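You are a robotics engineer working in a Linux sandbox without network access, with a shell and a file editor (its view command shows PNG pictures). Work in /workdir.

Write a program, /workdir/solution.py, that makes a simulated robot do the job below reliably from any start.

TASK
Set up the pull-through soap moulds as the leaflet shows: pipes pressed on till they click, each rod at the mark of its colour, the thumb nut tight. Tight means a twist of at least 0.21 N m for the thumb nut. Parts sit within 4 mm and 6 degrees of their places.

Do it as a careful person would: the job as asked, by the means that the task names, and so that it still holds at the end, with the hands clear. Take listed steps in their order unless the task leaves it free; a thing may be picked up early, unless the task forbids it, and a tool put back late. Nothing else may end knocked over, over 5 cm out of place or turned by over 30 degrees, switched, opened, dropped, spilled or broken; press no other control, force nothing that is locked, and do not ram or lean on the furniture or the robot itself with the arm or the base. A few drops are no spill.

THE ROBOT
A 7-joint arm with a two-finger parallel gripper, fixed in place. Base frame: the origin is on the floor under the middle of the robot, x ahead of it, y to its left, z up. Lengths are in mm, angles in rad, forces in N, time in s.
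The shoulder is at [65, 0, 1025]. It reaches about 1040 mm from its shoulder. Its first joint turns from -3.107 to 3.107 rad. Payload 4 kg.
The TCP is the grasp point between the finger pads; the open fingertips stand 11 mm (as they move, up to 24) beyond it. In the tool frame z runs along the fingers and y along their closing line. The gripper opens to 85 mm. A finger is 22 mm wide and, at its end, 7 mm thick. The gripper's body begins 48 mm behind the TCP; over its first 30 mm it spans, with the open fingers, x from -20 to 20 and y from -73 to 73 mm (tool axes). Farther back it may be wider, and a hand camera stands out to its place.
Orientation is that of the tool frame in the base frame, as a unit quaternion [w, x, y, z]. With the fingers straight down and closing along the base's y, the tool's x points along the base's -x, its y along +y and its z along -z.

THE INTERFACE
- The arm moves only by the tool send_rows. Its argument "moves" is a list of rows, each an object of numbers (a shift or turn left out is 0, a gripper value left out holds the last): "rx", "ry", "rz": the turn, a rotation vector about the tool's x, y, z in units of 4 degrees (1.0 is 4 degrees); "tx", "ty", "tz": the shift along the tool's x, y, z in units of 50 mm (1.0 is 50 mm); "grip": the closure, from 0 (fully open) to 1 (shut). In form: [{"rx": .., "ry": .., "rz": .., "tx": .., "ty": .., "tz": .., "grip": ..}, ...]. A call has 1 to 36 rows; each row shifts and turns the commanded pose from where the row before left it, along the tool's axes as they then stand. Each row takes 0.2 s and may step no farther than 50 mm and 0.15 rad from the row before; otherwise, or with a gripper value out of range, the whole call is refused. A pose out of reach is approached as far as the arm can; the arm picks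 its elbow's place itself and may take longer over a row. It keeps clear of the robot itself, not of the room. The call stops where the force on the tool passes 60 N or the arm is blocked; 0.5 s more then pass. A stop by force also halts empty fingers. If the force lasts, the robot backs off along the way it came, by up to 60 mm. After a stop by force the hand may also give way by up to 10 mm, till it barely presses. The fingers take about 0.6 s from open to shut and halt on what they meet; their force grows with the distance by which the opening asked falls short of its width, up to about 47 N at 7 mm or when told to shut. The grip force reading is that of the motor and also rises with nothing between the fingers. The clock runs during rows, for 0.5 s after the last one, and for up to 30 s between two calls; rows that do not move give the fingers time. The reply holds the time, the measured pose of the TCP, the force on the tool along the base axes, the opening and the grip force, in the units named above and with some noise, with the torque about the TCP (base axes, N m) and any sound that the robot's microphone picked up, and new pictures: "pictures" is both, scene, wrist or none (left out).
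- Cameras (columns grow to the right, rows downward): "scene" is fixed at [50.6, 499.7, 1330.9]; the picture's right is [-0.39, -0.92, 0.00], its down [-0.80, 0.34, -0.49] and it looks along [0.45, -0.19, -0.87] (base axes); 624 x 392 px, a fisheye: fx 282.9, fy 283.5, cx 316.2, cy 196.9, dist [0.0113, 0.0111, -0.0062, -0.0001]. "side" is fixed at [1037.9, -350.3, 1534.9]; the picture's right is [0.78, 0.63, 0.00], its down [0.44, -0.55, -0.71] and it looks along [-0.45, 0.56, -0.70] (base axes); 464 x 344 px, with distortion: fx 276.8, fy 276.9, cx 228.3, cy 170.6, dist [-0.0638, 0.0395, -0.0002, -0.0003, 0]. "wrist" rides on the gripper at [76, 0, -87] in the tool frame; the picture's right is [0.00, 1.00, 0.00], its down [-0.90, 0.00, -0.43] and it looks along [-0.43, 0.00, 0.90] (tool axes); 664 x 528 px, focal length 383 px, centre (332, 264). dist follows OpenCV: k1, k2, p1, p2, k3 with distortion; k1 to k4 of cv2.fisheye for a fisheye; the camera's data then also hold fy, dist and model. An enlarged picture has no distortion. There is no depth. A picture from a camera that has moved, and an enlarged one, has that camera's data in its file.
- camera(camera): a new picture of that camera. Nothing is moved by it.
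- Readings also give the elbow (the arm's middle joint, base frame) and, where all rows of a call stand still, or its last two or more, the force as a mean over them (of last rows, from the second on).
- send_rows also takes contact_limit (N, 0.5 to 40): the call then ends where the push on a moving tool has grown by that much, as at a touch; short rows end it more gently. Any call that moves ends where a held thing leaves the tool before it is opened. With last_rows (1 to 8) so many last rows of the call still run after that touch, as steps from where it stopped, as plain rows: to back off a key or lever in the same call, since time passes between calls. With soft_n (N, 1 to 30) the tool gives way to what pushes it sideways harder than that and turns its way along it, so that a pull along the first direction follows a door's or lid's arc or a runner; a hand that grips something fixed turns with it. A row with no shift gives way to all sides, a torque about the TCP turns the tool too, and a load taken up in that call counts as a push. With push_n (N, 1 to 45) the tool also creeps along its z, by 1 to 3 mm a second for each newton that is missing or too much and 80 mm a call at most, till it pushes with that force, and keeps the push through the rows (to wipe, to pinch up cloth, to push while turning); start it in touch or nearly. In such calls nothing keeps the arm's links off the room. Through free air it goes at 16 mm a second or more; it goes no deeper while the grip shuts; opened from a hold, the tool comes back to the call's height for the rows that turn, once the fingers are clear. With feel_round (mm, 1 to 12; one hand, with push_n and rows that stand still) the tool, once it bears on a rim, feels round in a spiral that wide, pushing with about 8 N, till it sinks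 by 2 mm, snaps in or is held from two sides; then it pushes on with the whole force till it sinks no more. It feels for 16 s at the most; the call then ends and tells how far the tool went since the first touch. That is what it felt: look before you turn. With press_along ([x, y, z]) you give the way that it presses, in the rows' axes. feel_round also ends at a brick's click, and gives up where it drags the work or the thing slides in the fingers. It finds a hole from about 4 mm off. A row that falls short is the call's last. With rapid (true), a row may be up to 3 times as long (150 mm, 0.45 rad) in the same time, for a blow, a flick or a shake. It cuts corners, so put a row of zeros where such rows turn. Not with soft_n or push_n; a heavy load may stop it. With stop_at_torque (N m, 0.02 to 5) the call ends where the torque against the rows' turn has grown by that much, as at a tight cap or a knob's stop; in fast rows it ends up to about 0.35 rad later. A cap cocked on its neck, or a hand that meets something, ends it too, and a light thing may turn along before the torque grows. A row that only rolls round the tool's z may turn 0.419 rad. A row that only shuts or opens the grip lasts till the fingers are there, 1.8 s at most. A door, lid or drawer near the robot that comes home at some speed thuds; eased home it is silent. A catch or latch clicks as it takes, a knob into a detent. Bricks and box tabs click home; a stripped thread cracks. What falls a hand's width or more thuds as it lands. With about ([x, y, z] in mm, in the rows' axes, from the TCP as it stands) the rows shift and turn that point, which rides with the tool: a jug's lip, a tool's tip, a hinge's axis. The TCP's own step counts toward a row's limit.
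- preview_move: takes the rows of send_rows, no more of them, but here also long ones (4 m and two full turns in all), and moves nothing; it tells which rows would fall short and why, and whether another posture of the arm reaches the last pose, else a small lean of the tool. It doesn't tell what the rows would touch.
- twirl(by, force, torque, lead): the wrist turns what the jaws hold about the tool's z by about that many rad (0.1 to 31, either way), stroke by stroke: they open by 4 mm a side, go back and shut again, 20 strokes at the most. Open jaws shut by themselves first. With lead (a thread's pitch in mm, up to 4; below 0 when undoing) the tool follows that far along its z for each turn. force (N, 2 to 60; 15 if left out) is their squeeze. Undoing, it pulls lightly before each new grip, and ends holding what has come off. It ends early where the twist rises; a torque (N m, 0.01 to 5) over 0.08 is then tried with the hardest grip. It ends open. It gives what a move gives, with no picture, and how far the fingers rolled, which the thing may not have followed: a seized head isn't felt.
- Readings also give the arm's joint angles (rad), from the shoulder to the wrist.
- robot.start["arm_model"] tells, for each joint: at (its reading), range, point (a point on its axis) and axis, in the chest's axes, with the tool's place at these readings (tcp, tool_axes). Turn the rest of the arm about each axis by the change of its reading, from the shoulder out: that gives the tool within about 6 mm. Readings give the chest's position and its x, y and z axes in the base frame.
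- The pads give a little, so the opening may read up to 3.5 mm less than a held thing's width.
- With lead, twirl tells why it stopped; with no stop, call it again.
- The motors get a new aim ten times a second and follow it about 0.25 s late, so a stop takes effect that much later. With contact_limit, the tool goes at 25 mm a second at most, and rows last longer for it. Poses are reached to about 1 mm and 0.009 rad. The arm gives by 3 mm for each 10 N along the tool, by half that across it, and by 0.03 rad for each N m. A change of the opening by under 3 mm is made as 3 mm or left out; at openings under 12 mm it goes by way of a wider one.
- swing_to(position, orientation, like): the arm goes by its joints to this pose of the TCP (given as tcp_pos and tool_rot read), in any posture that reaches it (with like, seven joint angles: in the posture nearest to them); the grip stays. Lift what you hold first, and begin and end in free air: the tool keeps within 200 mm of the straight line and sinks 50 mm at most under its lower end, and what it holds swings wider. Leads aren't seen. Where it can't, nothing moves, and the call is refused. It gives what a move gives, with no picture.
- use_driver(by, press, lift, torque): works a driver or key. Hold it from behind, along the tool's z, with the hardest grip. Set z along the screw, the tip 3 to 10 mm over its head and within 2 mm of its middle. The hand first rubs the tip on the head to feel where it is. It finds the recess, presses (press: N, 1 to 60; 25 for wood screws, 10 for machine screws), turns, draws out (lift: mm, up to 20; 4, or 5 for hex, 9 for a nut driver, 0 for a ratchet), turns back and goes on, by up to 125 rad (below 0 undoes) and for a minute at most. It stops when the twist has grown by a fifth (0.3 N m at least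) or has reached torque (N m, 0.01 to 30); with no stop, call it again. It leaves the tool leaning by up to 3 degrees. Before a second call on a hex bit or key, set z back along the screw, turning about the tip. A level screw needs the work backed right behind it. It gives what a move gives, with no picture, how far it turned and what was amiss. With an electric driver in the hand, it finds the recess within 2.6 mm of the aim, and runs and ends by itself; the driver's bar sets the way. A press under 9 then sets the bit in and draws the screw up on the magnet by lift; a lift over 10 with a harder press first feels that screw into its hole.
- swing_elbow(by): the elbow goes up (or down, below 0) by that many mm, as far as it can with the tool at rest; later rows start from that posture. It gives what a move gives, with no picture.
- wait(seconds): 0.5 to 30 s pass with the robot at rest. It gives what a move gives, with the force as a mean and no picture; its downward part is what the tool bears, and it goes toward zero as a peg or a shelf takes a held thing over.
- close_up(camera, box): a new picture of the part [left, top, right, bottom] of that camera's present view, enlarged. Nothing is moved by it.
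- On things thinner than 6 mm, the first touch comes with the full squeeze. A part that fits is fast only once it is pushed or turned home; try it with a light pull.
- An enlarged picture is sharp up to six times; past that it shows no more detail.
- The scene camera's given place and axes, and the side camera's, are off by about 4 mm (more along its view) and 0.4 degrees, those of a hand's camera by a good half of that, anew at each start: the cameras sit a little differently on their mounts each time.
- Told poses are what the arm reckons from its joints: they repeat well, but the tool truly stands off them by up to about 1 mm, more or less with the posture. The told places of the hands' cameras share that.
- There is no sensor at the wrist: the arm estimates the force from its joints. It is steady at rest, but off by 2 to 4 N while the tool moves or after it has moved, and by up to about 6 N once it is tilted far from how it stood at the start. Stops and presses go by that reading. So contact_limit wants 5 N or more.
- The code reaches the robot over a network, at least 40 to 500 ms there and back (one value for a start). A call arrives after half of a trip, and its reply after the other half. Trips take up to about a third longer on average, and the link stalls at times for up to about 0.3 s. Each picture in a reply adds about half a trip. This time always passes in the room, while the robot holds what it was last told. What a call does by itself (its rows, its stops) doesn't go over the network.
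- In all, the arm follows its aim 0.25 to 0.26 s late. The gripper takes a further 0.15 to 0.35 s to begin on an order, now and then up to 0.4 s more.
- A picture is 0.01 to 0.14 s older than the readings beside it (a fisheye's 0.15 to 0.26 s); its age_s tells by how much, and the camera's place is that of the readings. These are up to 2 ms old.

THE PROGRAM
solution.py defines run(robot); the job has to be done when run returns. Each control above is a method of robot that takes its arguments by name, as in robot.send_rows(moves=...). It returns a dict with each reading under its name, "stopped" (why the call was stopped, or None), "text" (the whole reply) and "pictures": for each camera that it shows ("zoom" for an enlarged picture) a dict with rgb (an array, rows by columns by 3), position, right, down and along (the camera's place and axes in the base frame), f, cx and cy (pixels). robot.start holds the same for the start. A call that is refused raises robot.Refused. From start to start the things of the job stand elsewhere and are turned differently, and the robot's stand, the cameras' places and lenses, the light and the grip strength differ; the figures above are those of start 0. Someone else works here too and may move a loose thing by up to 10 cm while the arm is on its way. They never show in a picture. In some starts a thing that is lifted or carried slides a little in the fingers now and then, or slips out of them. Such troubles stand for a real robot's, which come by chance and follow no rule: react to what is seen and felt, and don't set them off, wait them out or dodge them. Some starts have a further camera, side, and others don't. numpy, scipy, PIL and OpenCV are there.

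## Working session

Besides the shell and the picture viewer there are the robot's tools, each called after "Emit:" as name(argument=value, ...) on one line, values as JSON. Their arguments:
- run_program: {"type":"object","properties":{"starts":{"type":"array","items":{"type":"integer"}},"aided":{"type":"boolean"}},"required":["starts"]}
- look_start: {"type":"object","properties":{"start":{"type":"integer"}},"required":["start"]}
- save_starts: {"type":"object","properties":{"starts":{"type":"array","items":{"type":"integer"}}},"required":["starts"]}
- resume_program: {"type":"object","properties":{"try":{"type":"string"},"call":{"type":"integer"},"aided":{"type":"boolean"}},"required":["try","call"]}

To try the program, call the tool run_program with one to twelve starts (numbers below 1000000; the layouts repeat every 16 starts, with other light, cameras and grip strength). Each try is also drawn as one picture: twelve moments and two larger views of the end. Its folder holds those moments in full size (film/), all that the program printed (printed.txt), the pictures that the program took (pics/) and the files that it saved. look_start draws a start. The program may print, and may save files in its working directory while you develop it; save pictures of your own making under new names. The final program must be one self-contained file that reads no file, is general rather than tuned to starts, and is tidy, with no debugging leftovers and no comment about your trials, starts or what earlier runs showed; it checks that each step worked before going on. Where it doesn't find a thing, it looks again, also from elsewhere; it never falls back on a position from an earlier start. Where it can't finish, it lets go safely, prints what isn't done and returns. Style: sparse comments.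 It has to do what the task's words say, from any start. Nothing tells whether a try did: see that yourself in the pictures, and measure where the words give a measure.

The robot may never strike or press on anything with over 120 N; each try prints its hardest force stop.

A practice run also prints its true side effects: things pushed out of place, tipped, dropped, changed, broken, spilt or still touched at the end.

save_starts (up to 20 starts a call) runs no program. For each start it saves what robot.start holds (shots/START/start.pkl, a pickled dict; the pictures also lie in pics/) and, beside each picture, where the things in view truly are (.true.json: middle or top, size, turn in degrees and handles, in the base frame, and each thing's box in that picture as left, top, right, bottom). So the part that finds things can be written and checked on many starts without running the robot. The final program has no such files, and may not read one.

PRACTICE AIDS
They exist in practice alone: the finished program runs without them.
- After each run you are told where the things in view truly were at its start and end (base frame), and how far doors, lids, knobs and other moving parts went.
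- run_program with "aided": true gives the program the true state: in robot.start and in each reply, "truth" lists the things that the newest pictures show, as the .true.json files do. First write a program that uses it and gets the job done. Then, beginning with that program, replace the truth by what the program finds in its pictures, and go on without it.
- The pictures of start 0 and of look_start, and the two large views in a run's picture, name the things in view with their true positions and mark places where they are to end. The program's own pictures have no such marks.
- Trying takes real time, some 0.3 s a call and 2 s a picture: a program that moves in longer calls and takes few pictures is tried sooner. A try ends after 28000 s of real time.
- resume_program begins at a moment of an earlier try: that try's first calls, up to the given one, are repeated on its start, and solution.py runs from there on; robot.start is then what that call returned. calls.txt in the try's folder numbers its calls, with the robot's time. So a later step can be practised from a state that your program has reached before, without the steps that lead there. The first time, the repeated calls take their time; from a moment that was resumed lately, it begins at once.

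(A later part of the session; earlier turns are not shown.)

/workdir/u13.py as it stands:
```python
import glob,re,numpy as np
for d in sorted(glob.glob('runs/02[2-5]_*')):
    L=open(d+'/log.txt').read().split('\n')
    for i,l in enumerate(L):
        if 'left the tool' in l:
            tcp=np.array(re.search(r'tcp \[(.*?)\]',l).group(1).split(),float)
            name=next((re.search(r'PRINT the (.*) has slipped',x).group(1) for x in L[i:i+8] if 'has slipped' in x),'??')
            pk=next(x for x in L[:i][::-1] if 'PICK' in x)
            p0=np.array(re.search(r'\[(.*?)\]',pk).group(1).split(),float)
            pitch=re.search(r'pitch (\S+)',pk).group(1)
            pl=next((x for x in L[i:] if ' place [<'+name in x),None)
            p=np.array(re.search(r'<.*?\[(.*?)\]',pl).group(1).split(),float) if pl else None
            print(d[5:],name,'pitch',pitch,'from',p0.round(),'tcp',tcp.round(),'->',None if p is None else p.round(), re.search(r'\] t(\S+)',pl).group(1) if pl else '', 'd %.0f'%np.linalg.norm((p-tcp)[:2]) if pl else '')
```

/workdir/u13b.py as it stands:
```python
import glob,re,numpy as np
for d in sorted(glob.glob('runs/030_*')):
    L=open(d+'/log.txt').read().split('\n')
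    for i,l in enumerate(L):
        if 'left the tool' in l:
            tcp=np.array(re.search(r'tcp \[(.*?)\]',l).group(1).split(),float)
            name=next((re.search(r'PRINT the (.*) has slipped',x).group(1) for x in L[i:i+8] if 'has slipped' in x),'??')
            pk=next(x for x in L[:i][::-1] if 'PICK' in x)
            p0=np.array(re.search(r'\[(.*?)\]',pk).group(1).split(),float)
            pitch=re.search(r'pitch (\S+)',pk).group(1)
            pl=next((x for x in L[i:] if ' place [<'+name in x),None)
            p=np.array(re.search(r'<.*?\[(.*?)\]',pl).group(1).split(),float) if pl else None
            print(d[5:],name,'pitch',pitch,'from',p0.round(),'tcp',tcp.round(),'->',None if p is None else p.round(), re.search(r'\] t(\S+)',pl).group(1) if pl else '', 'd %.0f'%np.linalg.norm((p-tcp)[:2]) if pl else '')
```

```bash
cd /workdir; cat src/d_eyes.py
```

```text
# ---------------------------------------------------------------- looking

DOUBTFUL, SURE, CERTAIN, PLAIN = 0.3, 0.47, 0.58, 0.66
SWEEPS = ((500, 26, 20), (560, 40, 30), (380, 15, 10))


def marks_match(frame, marks, views):
    return sum(hue_share(views, apply(frame @ spin("z", a), MARK_POINTS), (c,)) for a, c in zip(THIRDS, marks))


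class Eyes:
    """Takes pictures with the hand camera and keeps the room up to date."""

    def __init__(self, arm):
        self.arm, self.room, self.lens = arm, arm.room, Lens()
        picture = arm.robot.camera(camera="wrist")["pictures"]["wrist"]
        self.mount = inv(arm.tool) @ camera_of(picture)
        self.focal, self.size = picture["f"], np.array(picture["rgb"].shape[1::-1])
        self.marks = None

    def look(self, points=None):
        """A picture, enlarged round the points if there are any."""
        arm, size = self.arm, self.size
        if points is None:
            picture = arm.robot.camera(camera="wrist")["pictures"]["wrist"]
        else:
            local = apply(inv(arm.tool @ self.mount @ self.lens.error), points)
            pixels = local[:, :2] / np.maximum(local[:, 2:], 1) * self.focal + size / 2
            low, high = np.clip(pixels.min(0) - 25, 0, size), np.clip(pixels.max(0) + 25, 0, size)
            half = size * max(((high - low) / size).max(), 0.3) / 2
            middle = np.clip((low + high) / 2, half, size - half)
            frame = np.r_[middle - half, middle + half].round().astype(int).tolist()
            picture = arm.robot.close_up(camera="wrist", box=frame)["pictures"]["zoom"]
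        view = View(picture, arm.tool, arm.opening, self.lens)
        for thing in (self.room.leaflet, arm.held):
            if thing and not thing.lost:
                view.cover(thing.cloud())
        return view

    def face(self, point, away, lean, roll=0):
        """Aims the camera at the point, past what the hand holds, as nearly as the arm can; tells whether it could."""
        arm = self.arm
        sight = self.mount @ spin("y", 0.42 if arm.held else 0)
        options = itertools.product((0, -30, 30, -60, 60), (0, 12, -12, 24), (0, -35, 35), (0, 15, -15, 30))
        for turn, more, rolled, nearer in sorted(options, key=lambda o: norm(np.divide(o, (30, 12, 35, 13)))):
            tool = hand_pose(point, bearing(point) + np.radians(turn), lean + more, roll + rolled)
            tool = shift(*(point - apply(tool @ sight, UP * away * (1 - nearer / 100)))) @ tool
            if self.room.posture(tool) is not None and arm.passable([tool], self.room.obstacles([arm.held]), 25):
                try:
                    arm.hover(tool)
                    arm.go(tool)
                    return True
                except NoWay:
                    continue
        return False

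    def look_round(self, point, away):
        """Slanting views of the point from three sides."""
        return [self.look() for lean, roll in ((0, 0), (30, 80), (30, -80)) if self.face(point, away, lean, roll)]

    def sweep(self, radius, lean, first):
        """Pictures along an arc, to both sides as far as the bench goes."""
        foot = np.r_[SHOULDER[:2], self.room.level]
        views = []
        for start, step in ((first, 20), (first - 20, -20)):
            for azimuth in range(start, 111 if step > 0 else -91, step):
                if not self.face(foot + radius * heading(np.radians(azimuth)), 490, lean):
                    continue
                views.append(self.look())
                ahead = np.outer(np.arange(250, 900, 20), heading(np.radians(azimuth + step))).reshape(-1, 3)
                if azimuth * step > 0 and hue_share(views, foot + ahead, ("wood",)) < 0.05:
                    break
        return views

    def place(self, thing, frame, views):
        """Notes where a thing is; what is fitted to the stand goes with the stand."""
        if thing is self.room.stand and self.marks:
            turns = [frame @ spin("z", a) for a in THIRDS]
            frame = max(turns, key=lambda f: marks_match(f, self.marks, views)) if thing.lost else frame
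            frame = shift(z=self.room.level - frame[2, 3]) @ frame
            for part in self.room.parts:
                if part.fitted:
                    part.frame = frame @ inv(thing.frame) @ part.frame
        thing.frame, thing.lost = frame, False

    def find(self, like, views, spots, hints=()):
        """Searches the views for the lost things of that sort; those in doubt get a closer look."""
        room = self.room
        lost = [t for t in (room.stand, room.leaflet, *room.parts) if t.lost and t.name == like.name]
        if not views:
            return
        if like.kind in WIDTHS:
            spots = spots[norm((spots - SHOULDER)[:, :2], axis=1) < FARTHEST]
        if not room.stand.lost:
            spots = np.vstack([spots, spots[norm((spots - room.stand.middle)[:, :2], axis=1) < 95] + 20 * UP])
        for _ in range(2):
            seen = len(views)
            for match in search(like.kind, like.colour, views, spots, room.things, len(lost), hints) if lost else ():
                if DOUBTFUL < match.score < CERTAIN and like.kind in WIDTHS:
                    closer = self.look_round(match.middle, 360)
                    if not closer:
                        continue
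                    views += closer
                    fit(match, closer, room.things)
                    match.score = merit_of(match, closer, room.things)
                if match.score > SURE:
                    self.place(lost.pop(0), match.frame, views)
            if len(views) == seen:
                break

    def survey(self):
        room = self.room
        views = []
        for sweep in SWEEPS:
            views += self.sweep(*sweep)
            room.spots = bench_spots(views, room.level)
            self.find(room.leaflet, views, room.spots[::3])
            if not room.leaflet.lost:
                for view in views:
                    view.cover(room.leaflet.cloud())
            self.find(room.stand, views, room.spots)
            if room.stand.lost:
                continue
            if not self.marks:
                self.map_bench(views)
                room.unknown = room.unknown if room.leaflet.lost else 170.0
                self.calibrate(views)
            self.map_bench(views)
            for part in {t.name: t for t in room.parts}.values():
                self.find(part, views, room.spots)
            if not any(t.lost for t in (room.leaflet, *room.parts)):
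                break
        if room.stand.lost:
            raise Trouble("the stand is not in sight")
        room.unknown = 0.0

    def map_bench(self, views):
        """Bare wood, flat things, and a wall at either end of the bench."""
        room = self.room
        room.spots[:, 2] = room.level
        spots = room.spots[(room.spots[:, :2] % 8 == 0).all(1)]
        room.bare = spots[hue_share(views, spots[:, None], ("wood",)) > 0.5]
        room.flats = np.array([box(x - 7, x + 7, y - 7, y + 7, z - 20, z + height)
                               for height, hue in ((BOARD, "blue"), (22, "purple"))
                               for x, y, z in spots[hue_share(views, spots[:, None], (hue,)) > 0.6]]).reshape(-1, 8)
        ends = cv2.boxPoints(cv2.minAreaRect(spots[:, :2].astype(np.float32)))
        sides = sorted(zip(ends, np.roll(ends, 1, 0)), key=lambda side: norm(side[0] - side[1]))[:2]
        middles = np.mean(sides, 1)
        inward = unit(middles[::-1] - middles)
        room.walls = np.c_[inward, (inward * middles).sum(1)]

    def calibrate(self, views):
        """Fits the camera's true place on the hand to the stand seen from all round, and reads its marks."""
        stand = self.room.stand
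        views = views[:]
        for lean, roll in ((0, -110), (25, -90), (25, 0), (40, 0), (25, 90), (0, 110)):
            if self.face(stand.middle + UP * 20, 370, lean, roll):
                views.append(self.look(stand.cloud()))
        results = []
        for depth in (0, -5, 5):
            self.lens.error = shift(z=depth)
            trial = stand.at(shift(z=-depth) @ stand.frame)
            support, _ = refine(trial, views, slack=FLAT, reaches=(6, 5, 4, 3, 2, 1.5, 1, 1), lens=self.lens)
            results.append((support, trial, self.lens.error))
        _, best, self.lens.error = max(results, key=lambda r: r[0])
        marks = max(itertools.permutations(COLOURS), key=lambda marks: marks_match(best.frame, marks, views))
        if best.score < SURE or marks_match(best.frame, marks, views) < 2:
            self.lens.error, stand.lost = np.eye(4), True
            raise Trouble("the stand could not be measured")
        stand.frame, self.room.level, self.marks = best.frame, best.frame[2, 3], marks

    def recognise(self, thing, frame, views, slack):
        """The thing as the views show it near that frame, if they do; within the slack if that will do."""
        others = self.room.others(thing)
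        trial = thing.at(levelled(frame) if tilt(frame) < 4 else frame)
        count = fit(trial, views, others, slack)
        if thing.kind != "stand":
            free = thing.at(frame)
            free_count = fit(free, views, others)
            if trial.score < 0.9 * free.score:
                trial, count = free, free_count
        if count > 25 and trial.score > (SURE if hue_match(trial, views, others) > 0.4 else PLAIN):
            return trial

    def confirm(self, thing):
        """Measures afresh where the thing is. One that doesn't show counts as lost, unless just found there."""
        views = [self.look()]
        seen = self.recognise(thing, thing.frame, views, SLIDING)
        trusted, thing.steady = thing.steady, False
        if seen:
            self.place(thing, seen.frame, views)
        elif not trusted:
            thing.lost = True
            raise Trouble(f"the {thing.name} is not where it was")

    def has_left(self, thing, view):
        """Whether the view plainly shows the thing's place without it."""
        others, eye = self.room.others(thing), view.camera[:3, 3]
        in_view = len(view.visible(thing, others)[0]) / len(outline(thing.kind, thing.frame, eye)[0])
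        if in_view < (0.3 if thing.kind == "stand" else 0.6) or norm(thing.middle - eye) > 520:
            return False
        trial = thing.at(thing.frame)
        refine(trial, [view], others, FLAT)
        return trial.score * (0.5 + hue_match(trial, [view], others)) < 0.5

    def review(self, things):
        """Marks those of the things as lost that the camera sees to have been moved."""
        view = self.look()
        moved = [t for t in things if not t.steady and self.has_left(t, view)]
        for thing in moved[:1] if self.room.stand in moved else moved:
            thing.lost = True
        if moved:
            raise Trouble(f"the {moved[0].name} is not where it was")

    def seek(self, thing, hints, thorough):
        """Looks for a lost thing, first about its last place and then all over the bench."""
        room, before = self.room, thing.middle
        last = np.r_[before[:2], room.level]
        room.unknown = max(LENGTHS[t.kind] for t in (room.stand, *room.parts) if t.lost) + 20
        try:
            views = self.look_round(last + UP * (90 if hints else 30), 440) if thing.frame[2, 3] else []
            self.find(thing, views, room.spots[norm(room.spots - last, axis=1) < 250], [thing.frame, *hints])
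            for sweep in SWEEPS if thorough else SWEEPS[:1]:
                if thing.lost:
                    views += self.sweep(*sweep)
                    self.find(thing, views, room.spots)
        finally:
            room.unknown = 0.0
        thing.sought = thing.lost
        thing.steady = norm(thing.middle - before) < 5

    def in_fingers(self):
        """Measures how the held thing sits in the hand; tells whether it could be made out."""
        arm, thing = self.arm, self.arm.held
        view = self.look(thing.cloud())
        pads = shift(z=fingertip(arm.opening) - 8)
        slack, others = (6, 0.5, 6, 1, 10, 1), self.room.others(thing)

        def tried(in_hand, thorough):
            trial = thing.at(arm.tool @ in_hand)
            if thorough:
                fit(trial, [view], others, slack, arm.tool @ pads)
            else:
                refine(trial, [view], others, slack, arm.tool @ pads, (4, 2))
            return trial

        best = tried(arm.in_hand, True)
        for xs, zs, angles, enough in (([0], [0], (-12, -6, 6, 12), 0.8),
                                       ((-5, 0, 5), (-4, 3, 10), range(-30, 31, 6), 0.6)):
            if best.score < enough:
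                slid = [tried(pads @ shift(x, 0, z) @ spin("y", np.radians(a)) @ inv(pads) @ arm.in_hand, False)
                        for x in xs for z in zs for a in angles]
                slid = sorted(slid, key=lambda t: -t.score)[:len(xs) + 1]
                rival = max((tried(inv(arm.tool) @ t.frame, True) for t in slid), key=lambda t: t.score)
                best = rival if rival.score > 1.03 * best.score else best
        thing.score = best.score
        if best.score > SURE:
            arm.in_hand, thing.frame = inv(arm.tool) @ best.frame, best.frame
        return best.score > SURE
```

```bash
cd /workdir; sed 's#runs/02\[2-5\]_\*#runs/030_*#' u13.py > u13b.py; python3 u13b.py; echo; python3 u13.py; cat dev.py
```

```text
030_start116 bung pitch 0.00 from [350. 158. 757.] tcp [400. 110. 817.] -> [400. 108. 755.] 0.5 d 2
030_start116 nut pitch 0.00 from [ 421. -508.  752.] tcp [ 523. -293.  810.] -> [ 520. -307.  757.] 1.4 d 14
030_start122 bung pitch 0.00 from [ 16. 667. 759.] tcp [ 16. 669. 805.] -> [ 25. 668. 756.] 0.4 d 10
030_start122 ?? pitch 0.00 from [ 16. 667. 759.] tcp [ 15. 669. 810.] -> None  
030_start122 pipe pitch 45.00 from [203. 570. 778.] tcp [162. 481. 846.] -> None  
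030_start124 green rod pitch 0.00 from [639. 172. 824.] tcp [619. 220. 983.] -> None  
030_start125 bung pitch 0.00 from [278. 486. 757.] tcp [280. 487. 803.] -> [279. 486. 754.] 0.5 d 1
030_start125 pipe pitch 45.00 from [649. 355. 769.] tcp [594. 402. 842.] -> [626. 362. 767.] 89.8 d 50
030_start125 pipe pitch 55.00 from [326. 280. 778.] tcp [334. 242. 823.] -> [328. 276. 774.] 89.9 d 35
030_start125 ?? pitch 55.00 from [326. 280. 778.] tcp [332. 242. 848.] -> None  
030_start126 pipe pitch 45.00 from [310. 259. 776.] tcp [385. 400. 880.] -> [347. 436. 800.] 0.1 d 52
030_start126 brown rod pitch 97.00 from [ 466. -654.  757.] tcp [ 459. -651.  804.] -> [ 458. -655.  754.] 97.4 d 5
030_start127 pipe pitch 0.00 from [512. 417. 800.] tcp [537. 364. 902.] -> [432. 441. 767.] 89.8 d 130
030_start127 pipe pitch 45.00 from [432. 441. 767.] tcp [410. 451. 841.] -> [456. 558. 767.] 89.9 d 116
030_start127 pipe pitch 0.00 from [384. 448. 802.] tcp [501. 350. 957.] -> [553. 458. 767.] 90.1 d 119
030_start127 pipe pitch 0.00 from [513. 414. 800.] tcp [574. 236. 888.] -> [649. 235. 767.] 90.1 d 75
030_start127 pipe pitch 75.00 from [456. 557. 768.] tcp [505. 533. 814.] -> [459. 564. 769.] 90.8 d 55
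030_start127 ?? pitch 75.00 from [456. 557. 768.] tcp [506. 533. 842.] -> None  

022_start20 pipe pitch 55.00 from [282. 345. 777.] tcp [341. 493. 896.] -> [424. 452. 768.] 89.7 d 92
022_start20 pipe pitch 0.00 from [336. 496. 802.] tcp [337. 498. 978.] -> [264. 505. 767.] 89.9 d 73
022_start21 pipe pitch 0.00 from [264. 344. 802.] tcp [265. 344. 910.] -> [316. 265. 768.] 89.8 d 94
022_start21 yoke pitch 0.00 from [547. 122. 766.] tcp [565. 137. 816.] -> [546. 122. 764.] 0.4 d 24
022_start22 bung pitch 12.00 from [351. 667. 758.] tcp [352. 665. 804.] -> [356. 666. 755.] 1.2 d 4
022_start22 pipe pitch 8.00 from [ 86. 688. 812.] tcp [225. 609. 925.] -> [182. 638. 809.] 0.1 d 51
022_start23 pipe pitch 0.00 from [704. 129. 800.] tcp [ 689.  123. 1006.] -> [741.  -9. 767.] 89.5 d 142
022_start23 brown rod pitch 97.00 from [ 588. -538.  756.] tcp [ 500. -546.  819.] -> [ 502. -535.  753.] 96.7 d 12
023_start28 pipe pitch 45.00 from [ 27. 557. 768.] tcp [ 145.  661. 1014.] -> [ 65. 724. 767.] 90.2 d 102
024_start35 bung pitch 24.00 from [199. 836. 757.] tcp [194. 806. 901.] -> [208. 827. 755.] 1.1 d 25
024_start35 pipe pitch 0.00 from [ 98. 635. 810.] tcp [ 97. 637. 893.] -> [ 98. 636. 808.] 0.1 d 1
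024_start36 bung pitch 0.00 from [350. 159. 756.] tcp [549. -18. 976.] -> [ 558. -316.  769.] 88.4 d 298
024_start37 pipe pitch 45.00 from [263. 347. 769.] tcp [224. 342. 818.] -> [263. 338. 768.] 89.9 d 39
024_start37 ?? pitch 45.00 from [263. 347. 769.] tcp [225. 339. 851.] -> None  
024_start46 pipe pitch 0.00 from [392. 384. 802.] tcp [392. 385. 972.] -> [631. 162. 800.] 0.1 d 327
025_start41 pipe pitch 45.00 from [547. 234. 776.] tcp [624. 393. 939.] -> [651. 391. 768.] 89.9 d 27
025_start42 yoke pitch 0.00 from [539.  70. 764.] tcp [554.  86. 815.] -> [538.  70. 763.] 0.4 d 22
025_start46 pipe pitch 45.00 from [498. 265. 778.] tcp [626. 218. 903.] -> [504. 236. 775.] 90.1 d 123


# ==== dev hooks
import pickle, time, traceback, builtins, glob, os
np.set_printoptions(precision=1, suppress=True, linewidth=170)
TRUTH = [None]; LOG = open('log.txt', 'w'); NV = [0]; T0 = time.time(); ARM = [None]
def log(*a):
    LOG.write('%6.1f ' % (ARM[0].reply['t'] if ARM[0] else 0) + ' '.join(('%.2f' % x if isinstance(x, (float, np.floating)) else str(x)) for x in a) + '\n'); LOG.flush()
def true_of(x):
    T = TRUTH[0]
    if not T or x.lost: return ''
    T = T['things'] if isinstance(T, dict) else T
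    c = apply(x.frame, UP * LENGTHS[x.kind] / 2)
    T = [t for t in T if x.kind in t['name'] and x.colour in t['name'] and 'board' not in t['name'] and (x.kind != 'pipe' or t['name'] == 'clear pipe')]
    if not T: return ''
    t = min(T, key=lambda t: norm(c - t['centre']))
    return f" err{c - t['centre']} T{t['tilt']}"
def brief(x):
    if isinstance(x, Thing): return f'<{x.name}{" LOST" * x.lost} {x.middle} t{tilt(x.frame):.1f} s{x.score:.2f}{true_of(x)}>'
    if isinstance(x, np.ndarray): return str(x[:3, 3]) if x.shape == (4, 4) else str(x) if x.size < 8 else '..'
    if isinstance(x, View): return f'v{x.number}'
    if isinstance(x, (list, tuple)):
        if len(x) > 3 and isinstance(x[0], View): return f'v{x[0].number}-{x[-1].number}'
        return '[' + ' '.join(brief(y) for y in x[:10]) + ']'
    if isinstance(x, dict): return f"tcp {np.array(x['tcp_pos'])} F {np.array(x['wrist_force'])}" if 'tcp_pos' in x else '{}'
    if isinstance(x, (float, np.floating)): return '%.2f' % x
    return str(x)[:40]
def trace(cls, *names, n_args=9):
    for n in names:
        def make(n, f):
            def g(self, *a, **k):
                try: r = f(self, *a, **k)
                except Trouble as e:
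                    log('!!', n, brief(a[:n_args]), f'v{NV[0]-1}'); raise
                log(n, brief(a[:n_args]), '->', brief(r), f'v{NV[0]-1}'); return r
            return g
        setattr(cls, n, make(n, getattr(cls, n)))
_note = Arm.note
def note(self, r):
    ARM[0] = self
    try: _note(self, r)
    finally:
        extra = {k: r[k] for k in r if k not in ('stopped', 'text', 't', 'tcp_pos', 'tool_rot', 'wrist_force', 'wrist_torque', 'grip_width', 'grasp_force', 'joint angles', 'elbow', 'pictures', 'truth', 'arm_model', 'chest position', 'chest axes', 'mean force') and not k.startswith(('joints allow', 'stopped'))}
        if r.get('stopped') or extra or 'out of reach' in r['text']: log('   reply', (r.get('stopped') or '').replace('the force on the tool changed by as much as was asked', 'touch').split('; the commanded')[0], extra, 'tcp', self.tool[:3, 3], 'F', np.array(r['wrist_force']), 'w', self.opening, 'REACH' if 'out of reach' in r['text'] else '')
        open('replies.txt', 'a').write(r['text'] + '\n\n')
    return r
Arm.note = note
_vinit = View.__init__
def vinit(self, picture, tool, opening, lens):
    _vinit(self, picture, tool, opening, lens); self.number = NV[0]; NV[0] += 1
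    a = ARM[0]; T = a.room.things
    pic = dict(picture); pic['rgb'] = cv2.imencode('.png', picture['rgb'], [cv2.IMWRITE_PNG_COMPRESSION, 1])[1]
    pickle.dump(dict(truth=TRUTH[0], pic=pic, tool=tool, w=opening, error=lens.error, woods=lens.woods, things=[(t.kind, t.frame, t.colour, t.fitted) for t in T], held=T.index(a.held) if a.held in T else None, in_hand=a.in_hand), open(f'view{self.number:03d}.pkl', 'wb'))
View.__init__ = vinit
trace(Eyes, 'seek', 'place', n_args=1)
trace(Eyes, 'recognise', n_args=0)
trace(Arm, 'push', 'twirl')
trace(Job, 'set_down', 'put_away', 'lower', 'check_seat')
_pick = Job.pick
def pick(self, thing, tool, in_hand):
    log('PICK', brief(thing), 'pitch', pitch_of(in_hand), 'w', width_in(thing.kind, in_hand), 'lean', 180 - tilt(tool), 'ytilt', tool[2, 1]); return _pick(self, thing, tool, in_hand)
Job.pick = pick
_search = search
def search(*a):
    r = _search(*a); log('search', a[0], a[1], brief(a[2]), brief(r)); return r
_inf = Eyes.in_fingers
def inf(self):
    a = self.arm; old = a.in_hand.copy(); r = _inf(self); c = UP * LENGTHS[a.held.kind] / 2
    log('in_fingers', f'v{NV[0]-1}', brief(a.held), 'd', apply(a.in_hand, c) - apply(old, c), 'rot', np.degrees(np.cross(old[:3, 2], a.in_hand[:3, 2])), 'w', a.opening); return r
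Eyes.in_fingers = inf
_cal = Eyes.calibrate
def cal(self, views):
    _cal(self, views); log('calibrated', self.lens.error[:3, 3], np.degrees(rotvec(self.lens.error[:3, :3])).round(2).tolist(), 'level', self.room.level, self.marks)
Eyes.calibrate = cal

class Proxy:
    def __init__(s, r): s._r = r; s.n = 0
    def __getattr__(s, k):
        f = getattr(s._r, k)
        if k in ('start', 'Refused'): return f
        def g(**a):
            s.n += 1
            try: r = f(**a)
            except s._r.Refused as e: log('REFUSED', k, str(e)[:150]); raise
            if r.get('truth'): TRUTH[0] = r['truth']
            return r
        return g
def save_state(job, name):
    e, r, a = job.eyes, job.room, job.arm; al = [r.stand, r.leaflet, *r.parts]
    pickle.dump(dict(room={k: v for k, v in vars(r).items() if k not in ('stand', 'leaflet', 'parts')}, things=[vars(t) for t in al], lens=vars(e.lens), marks=e.marks, aim=a.aim, joints=a.joints, opening=a.opening, held=al.index(a.held) if a.held else None, in_hand=a.in_hand), open(f'state_{name}.pkl', 'wb'))
def load_state(job, d):
    r, a = job.room, job.arm; vars(r).update(d['room']); al = [Thing(**t) for t in d['things']]; r.stand, r.leaflet, *r.parts = al
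    vars(job.eyes.lens).update(d['lens']); job.eyes.marks = d['marks']; a.aim = d['aim']; a.in_hand = d['in_hand']; a.held = None if d['held'] is None else al[d['held']]
_adv = Job.advance
def adv(self, slot):
    n = self.arm.robot.n; save_state(self, n); log('==', slot, 'call', n, 'real %.0f cpu %.0f' % (time.time() - T0, time.process_time())); return _adv(self, slot)
Job.advance = adv
_run = run
def run(robot):
    if robot.start['t'] > 1:
        num, name = open('/workdir/resume.txt').read().split()
        d = pickle.load(open(glob.glob(f'/workdir/runs/{num}*')[0] + f'/state_{name}.pkl', 'rb'))
        Job.begin = lambda self: load_state(self, d)
    said = []
    globals()['print'] = lambda *a: (said.append(' '.join(map(str, a))), log('PRINT', *a))
    try: _run(Proxy(robot))
    except Exception as e:
        log(traceback.format_exc()); said.append('CRASH ' + repr(e))
    builtins.print(' | '.join(s.replace('the ', '').replace(' is not where it was', ' moved?').replace(' has slipped out of fingers', ' slipped') for s in said)[-600:])
```

```bash
cd /workdir; grep -n "PRINT" runs/030_start122/log.txt | head -20; echo; awk '/PICK <pipe/{f=1} f' runs/030_start122/log.txt | head -50 | cut -c1-220
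```

```text
59: 241.1 PRINT the bung has slipped out of the fingers
134: 500.2 PRINT the pipe has slipped out of the fingers
142: 671.2 PRINT Stopped: the pipe is nowhere in sight. Not done: pipe, rod, rod, rod, yoke, nut

 315.9 PICK <pipe [122.  580.8 811.2] t0.2 s0.00 err[1.  0.8 3.2] T0> pitch 0.00 w 56.00 lean 0.16 ytilt 0.00
 324.6 recognise [] -> <pipe [121.6 582.3 811.2] t0.0 s0.74 err[0.6 2.3 3.2] T0> v43
 324.6 place [<pipe [121.6 582.3 811.2] t0.0 s0.00 err[0.6 2.3 3.2] T0>] -> None v43
 335.6 in_fingers v44 <pipe [121.5 582.2 840.7] t0.2 s0.75 err[0.5 1.2 1.7] T0> d [-0.3 -0.5  1.3] rot [ 0.4  0.  -0. ] w 55.90
 335.6 == ('pipe', 0) call 155 real 584 cpu 91
 350.8 recognise [] -> <stand [446.2 359.2 772.1] t0.0 s0.82 err[1.2 0.2 1.6] T0> v46
 350.8 place [<stand [446.2 359.2 772.1] t0.0 s0.00 err[1.2 0.2 1.6] T0>] -> None v46
 350.8 in_fingers v47 <pipe [466.1 413.4 875.4] t0.1 s0.81 err[1.1 0.4 2.4] T0> d [-0.3  0.3 -0.1] rot [0.  0.2 0. ] w 55.90
 354.4 in_fingers v48 <pipe [466.4 414.3 860.6] t0.2 s0.80 err[1.4 1.3 2.6] T0> d [ 0.2 -0.3  0.1] rot [0. 0. 0.] w 55.90
 359.8 lower [[466.3 413.6 778.1] 3 1.00] -> 3.29 v48
 361.2    reply stopped in row 2: touch {} tcp [467.2 414.2 893.7] F [-0.3  0.7 -0.7] w 55.90 
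 361.2 lower [[466.3 413.6 778.1] -4 4.00] -> 2.09 v48
 364.2    reply  {'heard': 'snap'} tcp [468.2 415.2 891.6] F [-1.7 -1.4 18.9] w 55.90 
 364.2 push [20] -> tcp [468.2 415.2 891.6] F [-1.7 -1.4 18.9] v48
 369.7 recognise [] -> <pipe [467.9 415.1 839.3] t0.0 s0.80 err[1.9 1.1 3.3] T0> v49
 369.7 check_seat [<pipe [466.3 413.6 838.1] t0.0 s0.80 err[ 0.3 -0.4  2.1] T0> [pipe 0]] -> None v49
 369.7 == ('pipe', 1) call 178 real 634 cpu 93
 369.7 PICK <pipe [181.  389.9 774.9] t95.7 s0.00 err[1.  0.9 1.9] T95> pitch 45.00 w 56.00 lean 39.25 ytilt -0.00
 377.2 recognise [] -> <pipe [177.7 392.4 774.9] t95.7 s0.80 err[-2.3  3.4  1.9] T95> v51
 377.2 place [<pipe [177.7 392.4 774.9] t95.7 s0.00 err[-2.3  3.4  1.9] T95>] -> None v51
 387.8 in_fingers v52 <pipe [179.3 391.1 804.1] t84.4 s0.81 err[-0.7  2.1  1.1] T95> d [-0.6  0.2  2. ] rot [-0.2 -0.3 -0.2] w 54.90
 387.8 == ('pipe', 1) call 189 real 652 cpu 94
 407.9 in_fingers v54 <pipe [280.3 424.1 831.5] t0.1 s0.81 err[ 0.3 -0.9  2.5] T180> d [-0.5 -0.2  0.3] rot [0.  0.1 0. ] w 54.90
 410.4 in_fingers v55 <pipe [279.8 424.1 817.3] t0.2 s0.83 err[ 0.8 -0.9  2.3] T180> d [0.3 0.  0. ] rot [0. 0. 0.] w 54.90
 415.7    reply stopped in row 10: touch {} tcp [280.6 417.1 845. ] F [-0.5  0.   1.6] w 54.90 
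 415.7 lower [[280.  424.  742.1] -4 1.00] -> 0.95 v55
 419.3 recognise [] -> <pipe [280.  423.2 802.1] t0.0 s0.73 err[ 1.  -0.8  2.1] T180> v56
 419.3 place [<pipe [280.  423.2 802.1] t0.0 s0.83 err[ 1.  -0.8  2.1] T180>] -> None v56
 419.3 set_down [] -> None v56
 419.3 == ('pipe', 1) call 209 real 696 cpu 95
 419.3 PICK <pipe [280.  423.2 802.1] t0.0 s0.83 err[ 1.  -0.8  2.1] T180> pitch 0.00 w 56.00 lean 0.01 ytilt -0.00
 432.4 recognise [] -> <pipe [280.2 424.7 802.1] t0.0 s0.83 err[1.2 0.7 2.1] T180> v58
 432.4 place [<pipe [280.2 424.7 802.1] t0.0 s0.83 err[1.2 0.7 2.1] T180>] -> None v58
 443.2 in_fingers v59 <pipe [280.2 424.8 831.9] t0.1 s0.80 err[1.2 0.8 1.9] T180> d [-0.3  0.1  1.2] rot [-0.2 -0.   0. ] w 55.60
 443.2 == ('pipe', 1) call 221 real 717 cpu 96
 452.6 recognise [] -> <stand [446.8 359.6 772.1] t0.0 s0.86 err[1.8 0.6 1.6] T0> v61
 452.6 place [<stand [446.8 359.6 772.1] t0.0 s0.00 err[1.8 0.6 1.6] T0>] -> None v61
 452.6 in_fingers v62 <pipe [389.  350.2 875.6] t0.2 s0.81 err[2.  0.2 2.6] T180> d [ 0.5  0.2 -0.2] rot [ 0.1  0.2 -0. ] w 55.60
 456.0 in_fingers v63 <pipe [389.7 350.5 860.9] t0.4 s0.79 err[1.7 0.5 2.9] T180> d [ 0.4 -0.5 -0.7] rot [ 0.1  0.2 -0. ] w 55.60
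 461.8 lower [[389.6 349.8 778.1] 3 1.00] -> 3.43 v63
 463.2    reply stopped in row 2: touch {} tcp [390.  349.8 892.8] F [ 0.7  0.7 -1. ] w 55.60 
 463.2 lower [[389.6 349.8 778.1] -4 4.00] -> 2.23 v63
 466.2    reply  {'heard': 'snap'} tcp [390.7 350.6 891.5] F [-0.8 -2.1 18.5] w 55.60 
 466.2 push [20] -> tcp [390.7 350.6 891.5] F [-0.8 -2.1 18.5] v63
 471.4 recognise [] -> <pipe [390.  350.  838.9] t0.0 s0.83 err[1.  1.  2.9] T180> v64
 471.4 check_seat [<pipe [389.6 349.8 838.1] t0.0 s0.79 err[0.6 0.8 2.1] T180> [pipe 1]] -> None v64
 471.4 == ('pipe', 2) call 239 real 760 cpu 98
 471.4 PICK <pipe [202.6 570.  778.2] t90.1 s0.00 err[ 0.6 -0.   2.2] T90> pitch 45.00 w 56.00 lean 45.14 ytilt 0.00
 483.2 recognise [] -> <pipe [203.2 569.4 778.2] t90.1 s0.61 err[ 1.2 -0.6  2.2] T90> v66
 483.2 place [<pipe [203.2 569.4 778.2] t90.1 s0.00 err[ 1.2 -0.6  2.2] T90>] -> None v66
```

```bash
cd /workdir; awk '/PICK <green rod/{f=1} f' runs/030_start124/log.txt | head -60 | cut -c1-220
```

```text
 452.0 PICK <green rod [639.  171.5 823.8] t0.1 s0.00 err[ 0.  -0.5  1.8] T0> pitch 0.00 w 12.00 lean 0.09 ytilt 0.00
 455.9 recognise [] -> <green rod [638.8 171.6 823.8] t0.0 s0.77 err[-0.2 -0.4  1.8] T0> v76
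 455.9 place [<green rod [638.8 171.6 823.8] t0.0 s0.00 err[-0.2 -0.4  1.8] T0>] -> None v76
 464.7 in_fingers v77 <green rod [637.9 171.2 852.8] t0.5 s0.80 err[-1.1 -0.8 -0.2] T0> d [-1.   0.3  1.9] rot [0.2 0.4 0. ] w 12.00
 464.7 == ('rod', 0) call 289 real 802 cpu 101
 467.8    reply the held thing left the tool {} tcp [619.  219.7 983.3] F [-0.3  0.7 -1.8] w 0.00 
 467.8 PRINT the green rod has slipped out of the fingers
 470.7 == ('rod', 0) call 293 real 809 cpu 102
 482.1 search rod green [v78 v79 v80] [<green rod [619.1 218.5 918.8] t1.0 s0.01 err[  8.1  -6.5 100.8] T15>]
 510.8 search rod green v78-87 []
 529.0 search rod green v78-94 []
 557.0 search rod green v78-101 []
 557.0 seek [<green rod LOST [618.7 219.  917.4] t0.7 s0.80>] -> None v101
 557.0 PRINT Stopped: the green rod is nowhere in sight. Not done: rod, rod, rod, yoke, nut
```

```bash
cd /workdir; cat src/c_vision.py
```

```text
# ---------------------------------------------------------------- how the parts look

def ring(radius, z, x=0.0, span=np.pi, least=10):
    """Points along an edge, each with the edge's direction."""
    count = int(np.clip(span * radius / 2, least, 60))
    angles = np.linspace(-span, span, 2 * count + 1)[1::2]
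    return np.c_[radius * heading(angles) + (x, 0, z), heading(angles + np.pi / 2)]


def stroke(a, b, step=5.0):
    points = np.linspace(a, b, max(int(norm(np.subtract(b, a)) / step), 2) + 2)[1:-1]
    return np.c_[points, np.tile(unit(np.subtract(b, a)), (len(points), 1))]


def thrice(*edges):
    rows = np.vstack(edges)
    return np.vstack([apply(spin("z", a), rows.reshape(-1, 3)).reshape(rows.shape) for a in THIRDS])


def yoke_arm(z):
    path = [(8, 12, z), (84.5, 12, z), (92, 4.5, z), (92, -4.5, z), (84.5, -12, z), (8, -12, z)]
    return np.vstack([stroke(a, b) for a, b in zip(path, path[1:])])


MARK_SPAN = np.radians(36)
MARK_POINTS = 98 * heading(np.linspace(-0.5, 0.5, 5)) + UP * STAND_TOP
SHEET = [(-210, 148.5, 262), (-210, 0, 5), (210, 0, 5), (210, 148.5, 262)]
EDGES = {kind: np.vstack(edges) for kind, edges in {
    "stand": [ring(106, STAND_TOP), ring(106, 0), ring(8, SHOULDER_Z), ring(3, STUD_TOP),
              thrice(ring(30.5, STAND_TOP, SOCKET_RING)[::2], ring(28.5, 22, SOCKET_RING)[::2],
                     ring(91, STAND_TOP, span=MARK_SPAN)[::2],
                     *(stroke(91 * heading(a) + UP * STAND_TOP, 105 * heading(a) + UP * STAND_TOP, 2.5)
                       for a in (-MARK_SPAN, MARK_SPAN)))],
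    "bung": [ring(22, 30), ring(24.7, 27)[::2], ring(28, 18), ring(28, 1)],
    "pipe": [ring(r, z) for r in (24.7, 28) for z in (0, 120)] + [ring(28, 4), ring(28, 116)],
    "rod": [ring(24, 0), ring(24, 4), ring(6, 104), ring(3.5, 149)],
    "yoke": [ring(6, 12), thrice(yoke_arm(0), yoke_arm(12), ring(9, 12, SOCKET_RING))],
    "nut": [ring(15.9, 20, least=42), ring(15.9, 7, least=42), ring(4.4, 20, least=20), ring(4.4, 0), ring(9, 0)],
    "leaflet": [stroke(SHEET[k - 1], SHEET[k], 10) for k in range(4)],
}.items()}
TUBES = {"stand": [(8, 40, SHOULDER_Z), (4, SHOULDER_Z, 181)], "bung": [(28, 1, 18)],
         "pipe": [(27.6, 4, 116)], "rod": [(2.5, 10, 104), (6, 104, 145)], "nut": [(16, 7, 20)]}

# Red over green, green over blue and brightness, as logs against the bench's wood; then the spreads.
HUES = [("wood", 0, 0, -0.1, 0.09, 0.12, 0.45), ("white", -0.2, -0.33, 0.3, 0.08, 0.1, 0.35),
        ("blue", -0.34, -0.43, -0.15, 0.08, 0.1, 0.35), ("dark", -0.21, -0.35, -0.85, 0.08, 0.1, 0.35),
        ("red", 0.75, -0.26, -0.5, 0.2, 0.12, 0.5), ("pink", 0.55, -0.64, -0.1, 0.18, 0.14, 0.5),
        ("green", -0.62, 0.45, -0.45, 0.2, 0.22, 0.5), ("brown", 0.14, -0.14, -0.85, 0.11, 0.12, 0.3),
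        ("brown", 0.02, -0.25, -0.35, 0.06, 0.06, 0.25), ("purple", 0.03, -0.81, -0.2, 0.14, 0.16, 0.5),
        ("clear", -0.2, -0.2, -0.25, 0.07, 0.07, 0.2)]
UNSEEN = len(HUES)


def paint(kind, colour):
    """Groups of points on a thing with the hues expected there; the first point is its anchor."""
    def axis(*zs):
        return np.outer(zs, UP)
    return {
        "stand": [(np.vstack([UP * STAND_TOP, ring(80, STAND_TOP)[::7, :3]]), ("white", "dark", "blue", "clear")),
                  *((apply(spin("z", a), MARK_POINTS), COLOURS) for a in THIRDS)],
        "bung": [(np.vstack([axis(24), ring(17, 24)[::4, :3]]), ("white", "clear"))],
        "pipe": [(axis(60, 15, 30, 45, 75, 90, 105), ("blue", "white", "clear"))],
        "rod": [(axis(125, 112, 138), (colour,)), (np.vstack([ring(r, 2)[::4, :3] for r in (9, 20.5)]), (colour,))],
        "yoke": [(thrice([(10, 0, 12), (30, 0, 12), (42, 0, 12), (78, 0, 12)]), ("dark",))],
        "nut": [(np.vstack([axis(11), ring(11, 14)[::3, :3]]), ("red",))],
        "leaflet": [(np.array([(x, 3, 10) for x in (0, -200, 200)]), ("white",)),
                    (stroke((-200, -14, 0), (200, -14, 0), 50)[:, :3], ("wood",)),
                    (np.array([(x, 3 + y, 10 + 1.73 * y) for x in (-204, -100, 100, 204) for y in (0, 30)]),
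                     ("white",))],
    }[kind]


# The ways a thing comes to rest: tilt, height of its anchor over the bench, step and period of its turn.
RESTS = {
    "stand": [(0, STAND_TOP, 8, 120)],
    "bung": [(0, 28, 1, 1), (180, 10, 1, 1), (90, 30, 20, 360)],
    "pipe": [(0, 65, 1, 1), (90, 31, 9, 180)],
    "rod": [(0, 130, 1, 1), (97, 9, 4, 360), (86, 31, 4, 360)],
    "yoke": [(0, 30, 4, 120), (0, 16, 4, 120)],
    "nut": [(0, 16, 1, 1), (35, 14, 45, 360), (180, 12, 1, 1), (90, 18, 30, 360)],
    "leaflet": [(0, 10, 2, 360)],
}
SPANS = {kind: norm(points - Thing(kind, np.eye(4)).middle, axis=1).max() for kind, points in SKINS.items()}


def opaque(kind):
    """The stand's top layer is left out, for its sockets' sake."""
    return SOLIDS[kind][:3] if kind == "stand" else SOLIDS[kind]


def through_bore(points, eye):
    """Which points of a pipe's far inner rim show through its near end."""
    near = np.clip(eye[2], 0, LENGTHS["pipe"])
    share = (near - points[:, 2:]) / (eye[2] - points[:, 2:] + 1e-9)
    crossing = points + share * (eye - points)
    return (norm(crossing[:, :2], axis=1) < 23.5) & (norm(points[:, :2], axis=1) < 25)


def outline(kind, frame, eye):
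    """The points and directions of those edges that face the eye."""
    eye = apply(inv(frame), eye)
    edges = [EDGES[kind]]
    for radius, z0, z1 in TUBES.get(kind, []):
        if norm(eye[:2]) > radius + 25:
            for side in (-1, 1):
                foot = radius * heading(np.arctan2(eye[1], eye[0]) + side * np.arccos(radius / norm(eye[:2])))
                edges.append(stroke(foot + UP * z0, foot + UP * z1, 3.0))
    edges = np.vstack(edges)
    if kind != "leaflet":
        seen = ~shadowed(opaque(kind), edges[:, :3], eye)
        edges = edges[seen | through_bore(edges[:, :3], eye) if kind == "pipe" else seen]
    return apply(frame, edges[:, :3]), edges[:, 3:] @ frame[:3, :3].T


# ---------------------------------------------------------------- pictures

class Lens:
    """What the pictures of the hand camera share: its error of place, and the wood's colour."""

    def __init__(self):
        self.error = np.eye(4)
        self.woods = []


def camera_of(picture):
    axes = np.c_[picture["right"], picture["down"], picture["along"]]
    return pose(Rotation.from_matrix(axes).as_matrix(), picture["position"])


class View:
    def __init__(self, picture, tool, opening, lens):
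        self.told, self.tool, self.opening, self.lens = camera_of(picture), tool, opening, lens
        self.focal = picture["f"]
        self.centre = np.array([picture["cx"], picture["cy"]]) - 0.5
        self.rgb = cv2.GaussianBlur(picture["rgb"].astype(np.float32), (0, 0), 0.7 * (self.focal / 383) ** 0.4)
        self.size = np.array(self.rgb.shape[1::-1])
        dx, dy = (cv2.Sobel(self.rgb, -1, *order, scale=1 / 8) for order in ((1, 0), (0, 1)))
        xx, yy, xy = (dx * dx).sum(2), (dy * dy).sum(2), (dx * dy).sum(2)
        self.grain = np.sqrt(np.median(xx + yy)) + 0.1
        field = np.dstack([xx - yy, 2 * xy]) / (xx + yy + (3 * self.grain) ** 2)[..., None]
        self.edges = cv2.GaussianBlur(field, (0, 0), 1.6 * self.focal / 383)
        self.labels = self.sort_hues()
        for corners in hand_corners(opening)[:8]:
            self.cover(apply(tool, corners))

    def sort_hues(self):
        log = np.log(cv2.GaussianBlur(self.rgb, (0, 0), 0.7) + 4)
        hue = np.dstack([log[..., 0] - log[..., 1], log[..., 1] - log[..., 2], log.mean(2)])
        woody = (abs(hue - (0.27, 0.5, 5.0)) < (0.17, 0.3, 1.0)).all(2)
        if woody.mean() > 0.1 or not self.lens.woods:
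            self.lens.woods.append(np.median(hue[woody], 0) if woody.any() else np.array([0.25, 0.37, 4.8]))
        hue -= np.r_[np.median(self.lens.woods, 0)[:2], self.lens.woods[-1][2]].astype(np.float32)
        table = np.array([row[1:] for row in HUES], np.float32)
        return np.argmin([(((hue - row[:3]) / row[3:]) ** 2).sum(2) for row in table], 0).astype(np.uint8)

    @property
    def camera(self):
        return self.told @ self.lens.error

    def project(self, points):
        """Pixels, and the points in the camera's frame."""
        local = apply(inv(self.camera), points)
        return local[..., :2] / np.maximum(local[..., 2:], 1) * self.focal + self.centre, local

    def cover(self, points):
        pixels, local = self.project(points)
        if (local[:, 2] > 15).sum() > 2:
            cv2.fillConvexPoly(self.labels, cv2.convexHull(pixels[local[:, 2] > 15].astype(np.int32)), UNSEEN)

    def cells(self, points):
        """Row, column and hue under each point."""
        pixels = np.rint(self.project(points)[0]).astype(int)
        inside = np.clip(pixels, 0, self.size - 1)
        row, column = inside[..., 1], inside[..., 0]
        return row, column, np.where((pixels == inside).all(-1), self.labels[row, column], UNSEEN)

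    def normals(self, points, directions):
        along = unit(self.project(points + directions)[0] - self.project(points)[0])
        return along[:, ::-1] * (1, -1)

    def unhidden(self, points, thing, others):
        """Which points of the thing lie in the picture with nothing before them."""
        pixels, local = self.project(points)
        keep = ((pixels > 3) & (pixels < self.size - 4)).all(1) & (local[:, 2] > 15)
        way = np.linspace(self.camera[:3, 3], thing.middle, 12)
        screens = [(opaque(t.kind), t.frame) for t in others if t is not thing
                   and norm(way - t.middle, axis=1).min() < SPANS[t.kind] + SPANS[thing.kind] + 10]
        for solids, frame in [(hand_solids(self.opening)[:9], self.tool), *screens]:
            into = inv(frame)
            keep[keep] = ~shadowed(solids, apply(into, points[keep]), apply(into, self.camera[:3, 3]))
        return keep

    def visible(self, thing, others, unlike=None):
        """The thing's edges that show, but for those that look like edges of another; a rod's show through its pipe."""
        if thing.kind == "rod":
            others = [t for t in others if t.kind != "pipe" or norm((t.middle - thing.middle)[:2]) > 20]
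        points, directions = outline(thing.kind, thing.frame, self.camera[:3, 3])
        keep = self.unhidden(points, thing, others)
        if unlike:
            rims, along = outline(unlike.kind, unlike.frame, self.camera[:3, 3])
            rims = self.project(np.vstack([rims + k * along for k in range(-4, 5)]))[0]
            pixels, local = self.project(points)
            keep &= norm(pixels[:, None] - rims, axis=2).min(1) * local[:, 2] / self.focal > 1.6
        return points[keep], directions[keep]

    def measure(self, points, directions, reach):
        """Per point: how far the nearest clear edge is off (mm), its strength, and the edge's normal."""
        pixels, local = self.project(points)
        normals, scale = self.normals(points, directions), self.focal / local[:, 2:]
        width = np.maximum(reach * scale, 1.5)
        steps = np.arange(-int(2 * width.max()) - 4, int(2 * width.max()) + 5) / 2
        grid = (pixels[:, None] + steps[:, None] * normals[:, None]).astype(np.float32)
        slide = normals[:, None, ::-1].astype(np.float32) * np.float32((1, -1))
        profile = sum(cv2.remap(self.rgb, grid + k * slide, None, cv2.INTER_CUBIC,
                                borderMode=cv2.BORDER_REPLICATE) for k in (-1.2, 0, 1.2)) / 3
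        slope = norm(profile[:, 2:] - profile[:, :-2], axis=2) / self.grain
        before, here, after = slope[:, :-2], slope[:, 1:-1], slope[:, 2:]
        steps = steps[2:-2]
        merit = np.sqrt(here) * np.exp(-(steps / width) ** 2)
        merit *= (here >= before) & (here > after) & (abs(steps) <= width)
        pick = np.arange(len(points)), merit.argmax(1)
        bend = np.minimum(before[pick] - 2 * here[pick] + after[pick], -1e-6)
        offset = steps[pick[1]] + np.clip((before[pick] - after[pick]) / bend / 4, -0.25, 0.25)
        strength = (merit[pick] > 0) * here[pick] ** 2 / (here[pick] ** 2 + 6)
        across = np.c_[normals, -(normals * local[:, :2]).sum(1) / local[:, 2]]
        return offset / scale[:, 0], strength, across, local


# ---------------------------------------------------------------- fitting and finding

FREE = (30, 30, 6, 8, 8, 30)
FLAT = (30, 30, 3, 0.02, 0.02, 30)
SLIDING = (30, 30, 0.02, 0.02, 0.02, 30)


def refine(thing, views, others=(), slack=FREE, about=None, reaches=(5, 4, 3, 2, 1.5, 1, 1), lens=None, unlike=None):
    """Fits the thing's edges to the pictures and scores the fit.

    slack: how far it may shift (mm) and turn (degrees) in the frame `about`.
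    With a lens, the camera's error of place is fitted too.
    """
    about = shift(*thing.middle) if about is None else about
    spread = np.r_[slack, [3, 3, 4, 0.3, 0.3, 0.3] if lens else []]
    spread = spread * np.resize([1, 1, 1, *np.radians([1, 1, 1])], len(spread))
    moved = np.zeros(len(spread))
    for reach in reaches:
        matrix, pull = np.diag(spread ** -2.0), -moved / spread ** 2
        support = count = 0
        for view in views:
            points, directions = view.visible(thing, others, unlike)
            if len(points) < 6:
                continue
            offset, strength, across, local = view.measure(points, directions, reach)
            normal = across @ (about[:3, :3].T @ view.camera[:3, :3]).T
            rows = np.c_[normal, np.cross(apply(inv(about), points), normal), -across, -np.cross(local, across)]
            rows = rows[:, :len(spread)]
            noise = np.hypot(0.3, 0.5 * local[:, 2] / view.focal)
            weight = strength / (1 + (offset / np.maximum(noise, reach / 3)) ** 2) / noise ** 2 / 4
            matrix += rows.T * weight @ rows
            pull += rows.T * weight @ offset
            support += (strength / (1 + (offset / noise / 1.5) ** 4)).sum()
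            count += len(points)
        step = np.linalg.solve(matrix, pull)
        moved += step
        thing.frame = about @ pose(turn_of(step[3:6]), step[:3]) @ inv(about) @ thing.frame
        if lens:
            lens.error = lens.error @ pose(turn_of(step[9:]), step[6:9])
    thing.score = support / (count + 10)
    return support, count


def fit(thing, views, others=(), slack=FREE, about=None):
    """Refines from several beginnings, since a rim's two edges are easily mixed up."""
    others = [t for t in others if t is not thing]
    support, count = refine(thing, views, others, slack, about)
    ways = [] if slack is SLIDING else [thing.frame[:3, 2], unit(views[-1].camera[:3, 3] - thing.middle)]
    if about is None and thing.score < 0.62:
        ways += [(1.5, 0, 0), (0, 1.5, 0)]
    for way in np.array(ways):
        for trial in [thing.at(shift(*(jog * way)) @ thing.frame) for jog in (-4, 4)]:
            result = refine(trial, views, others, slack, about, (2, 1.5, 1, 1) if norm(way) < 1.1 else (4, 3, 2, 1, 1))
            if result[0] > 1.03 * support:
                (support, count), thing.frame, thing.score = result, trial.frame, trial.score
    return count


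def hue_share(views, points, hues):
    """The share of the sightings of the points (last axis but one) that show these hues."""
    wanted = np.array([row[0] in hues for row in HUES] + [False])
    hits = seen = 0
    for view in views:
        labels = view.cells(points)[2]
        hits, seen = hits + wanted[labels].sum(-1), seen + (labels != UNSEEN).sum(-1)
    return hits / (seen + 0.01)


def hue_match(thing, views, others):
    """How well the colours agree, as far as they show; a pipe seen end on shows none."""
    views = [v for v in views
             if thing.kind != "pipe" or abs(unit(thing.middle - v.camera[:3, 3]) @ thing.frame[:3, 2]) < 0.88]
    shares = []
    for points, hues in paint(thing.kind, thing.colour):
        points = apply(thing.frame, points)
        labels = [label for v in views for label in v.cells(points[v.unhidden(points, thing, others)])[2]
                  if label != UNSEEN]
        if labels:
            shares.append(np.mean([HUES[label][0] in hues for label in labels]))
    return np.mean(shares) if shares else 0.85


def merit_of(thing, views, others):
    """The score of a fitted thing with its colours weighed in; an empty socket's edges don't make a bung."""
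    trial = thing.at(thing.frame)
    trial.score = thing.score
    for stand in others:
        if (thing.kind, stand.kind) == ("bung", "stand") and norm(thing.middle - stand.middle) < 90:
            refine(trial, views, others, reaches=(1,), unlike=stand)
    return trial.score * hue_match(thing, views, others)


def edge_match(kind, frame, shifts, views):
    total = count = 0
    for view in views:
        if (view.cells(frame[:3, 3] + shifts[0] + UP * np.array([[0], [60]]))[2] == UNSEEN).all():
            continue
        points, directions = (a[::3] for a in outline(kind, frame, view.camera[:3, 3] - shifts[0]))
        x, y = view.normals(points + shifts[0], directions).T
        row, column, labels = view.cells(points + shifts[:, None])
        fits = (view.edges[row, column] * np.c_[x * x - y * y, 2 * x * y]).sum(-1)
        total, count = total + (fits * (labels != UNSEEN)).sum(1), count + (labels != UNSEEN).sum(1)
    return total / (count + 15) + np.zeros(len(shifts))


def resting_guesses(kind, colour, views, spots, count):
    """Rough frames of such a thing at rest over some of the spots, for each way of resting the best few."""
    groups = paint(kind, colour)
    (anchor, *_), hues = groups[0]
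    for lean, height, step, period in RESTS[kind]:
        places = spots + UP * height
        places = places[hue_share(views, places[:, None], hues) > 0.4]
        guesses = []
        for turn in np.radians(np.arange(0, period, step)):
            frame = spin("z", turn) @ spin("x", np.radians(lean)) @ shift(*-anchor)
            left, match = places, np.ones(len(places))
            for points, hues_there in groups:
                match = match * hue_share(views, apply(frame, points) + left[:, None], hues_there) ** (1 / len(groups))
                good = match > (0.4 if kind == "pipe" else 0.6)
                left, match = left[good], match[good]
            tiles = np.floor(left / (64, 64, 16)) @ (1, 1e3, 1e6)
            for tile in np.unique(tiles):
                here = left[tiles == tile]
                scores = edge_match(kind, frame, here, views) * match[tiles == tile]
                guesses.append((scores.max(), shift(*here[scores.argmax()]) @ frame))
        yield from (frame for _, frame in sorted(guesses, key=lambda g: -g[0])[:count])


def search(kind, colour, views, spots, others, wanted=1, hints=()):
    """The best matches for such a thing, at rest over the spots or near the hinted frames."""
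    slack = FLAT if kind in ("stand", "leaflet") else FREE
    guesses = [(frame, [t for t in others if t.kind == kind]) for frame in hints]
    guesses += [(frame, others) for frame in resting_guesses(kind, colour, views, spots, 4 * wanted + 2)]
    matches = []
    for frame, rivals in guesses:
        thing = Thing(kind, frame, colour)
        count = refine(thing, views, others, slack)[1]
        if thing.score > 0.3:
            count = fit(thing, views, others, slack)
        thing.score = merit_of(thing, views, others)
        matches.append((thing.score ** 2 * count, thing, rivals))
    chosen = []
    for _, thing, rivals in sorted(matches, key=lambda m: -m[0]):
        if len(chosen) < wanted and not any(overlap(thing, t) for t in [*rivals, *chosen]):
            chosen.append(thing)
    return chosen


def overlap(a, b):
    core = a.middle + 0.7 * (a.cloud() - a.middle)
    return distance(opaque(b.kind), apply(inv(b.frame), core)) < -1.5


def bench_spots(views, level):
    """A grid over the outline of the wood that the pictures show."""
    grid = np.mgrid[-400:1150:4, -1100:1100:4].transpose(1, 2, 0)
    spots = np.dstack([grid, np.full(grid.shape[:2], level)])
    wood = hue_share(views, spots[:, :, None], ("wood",)) > 0.3
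    wood = cv2.morphologyEx(wood.astype(np.uint8), cv2.MORPH_OPEN, np.ones((7, 7)))
    if not wood.any():
        raise Trouble("the bench is not in sight")
    cv2.fillConvexPoly(wood, cv2.convexHull(cv2.findNonZero(wood)), 1)
    return spots[wood > 0]
```

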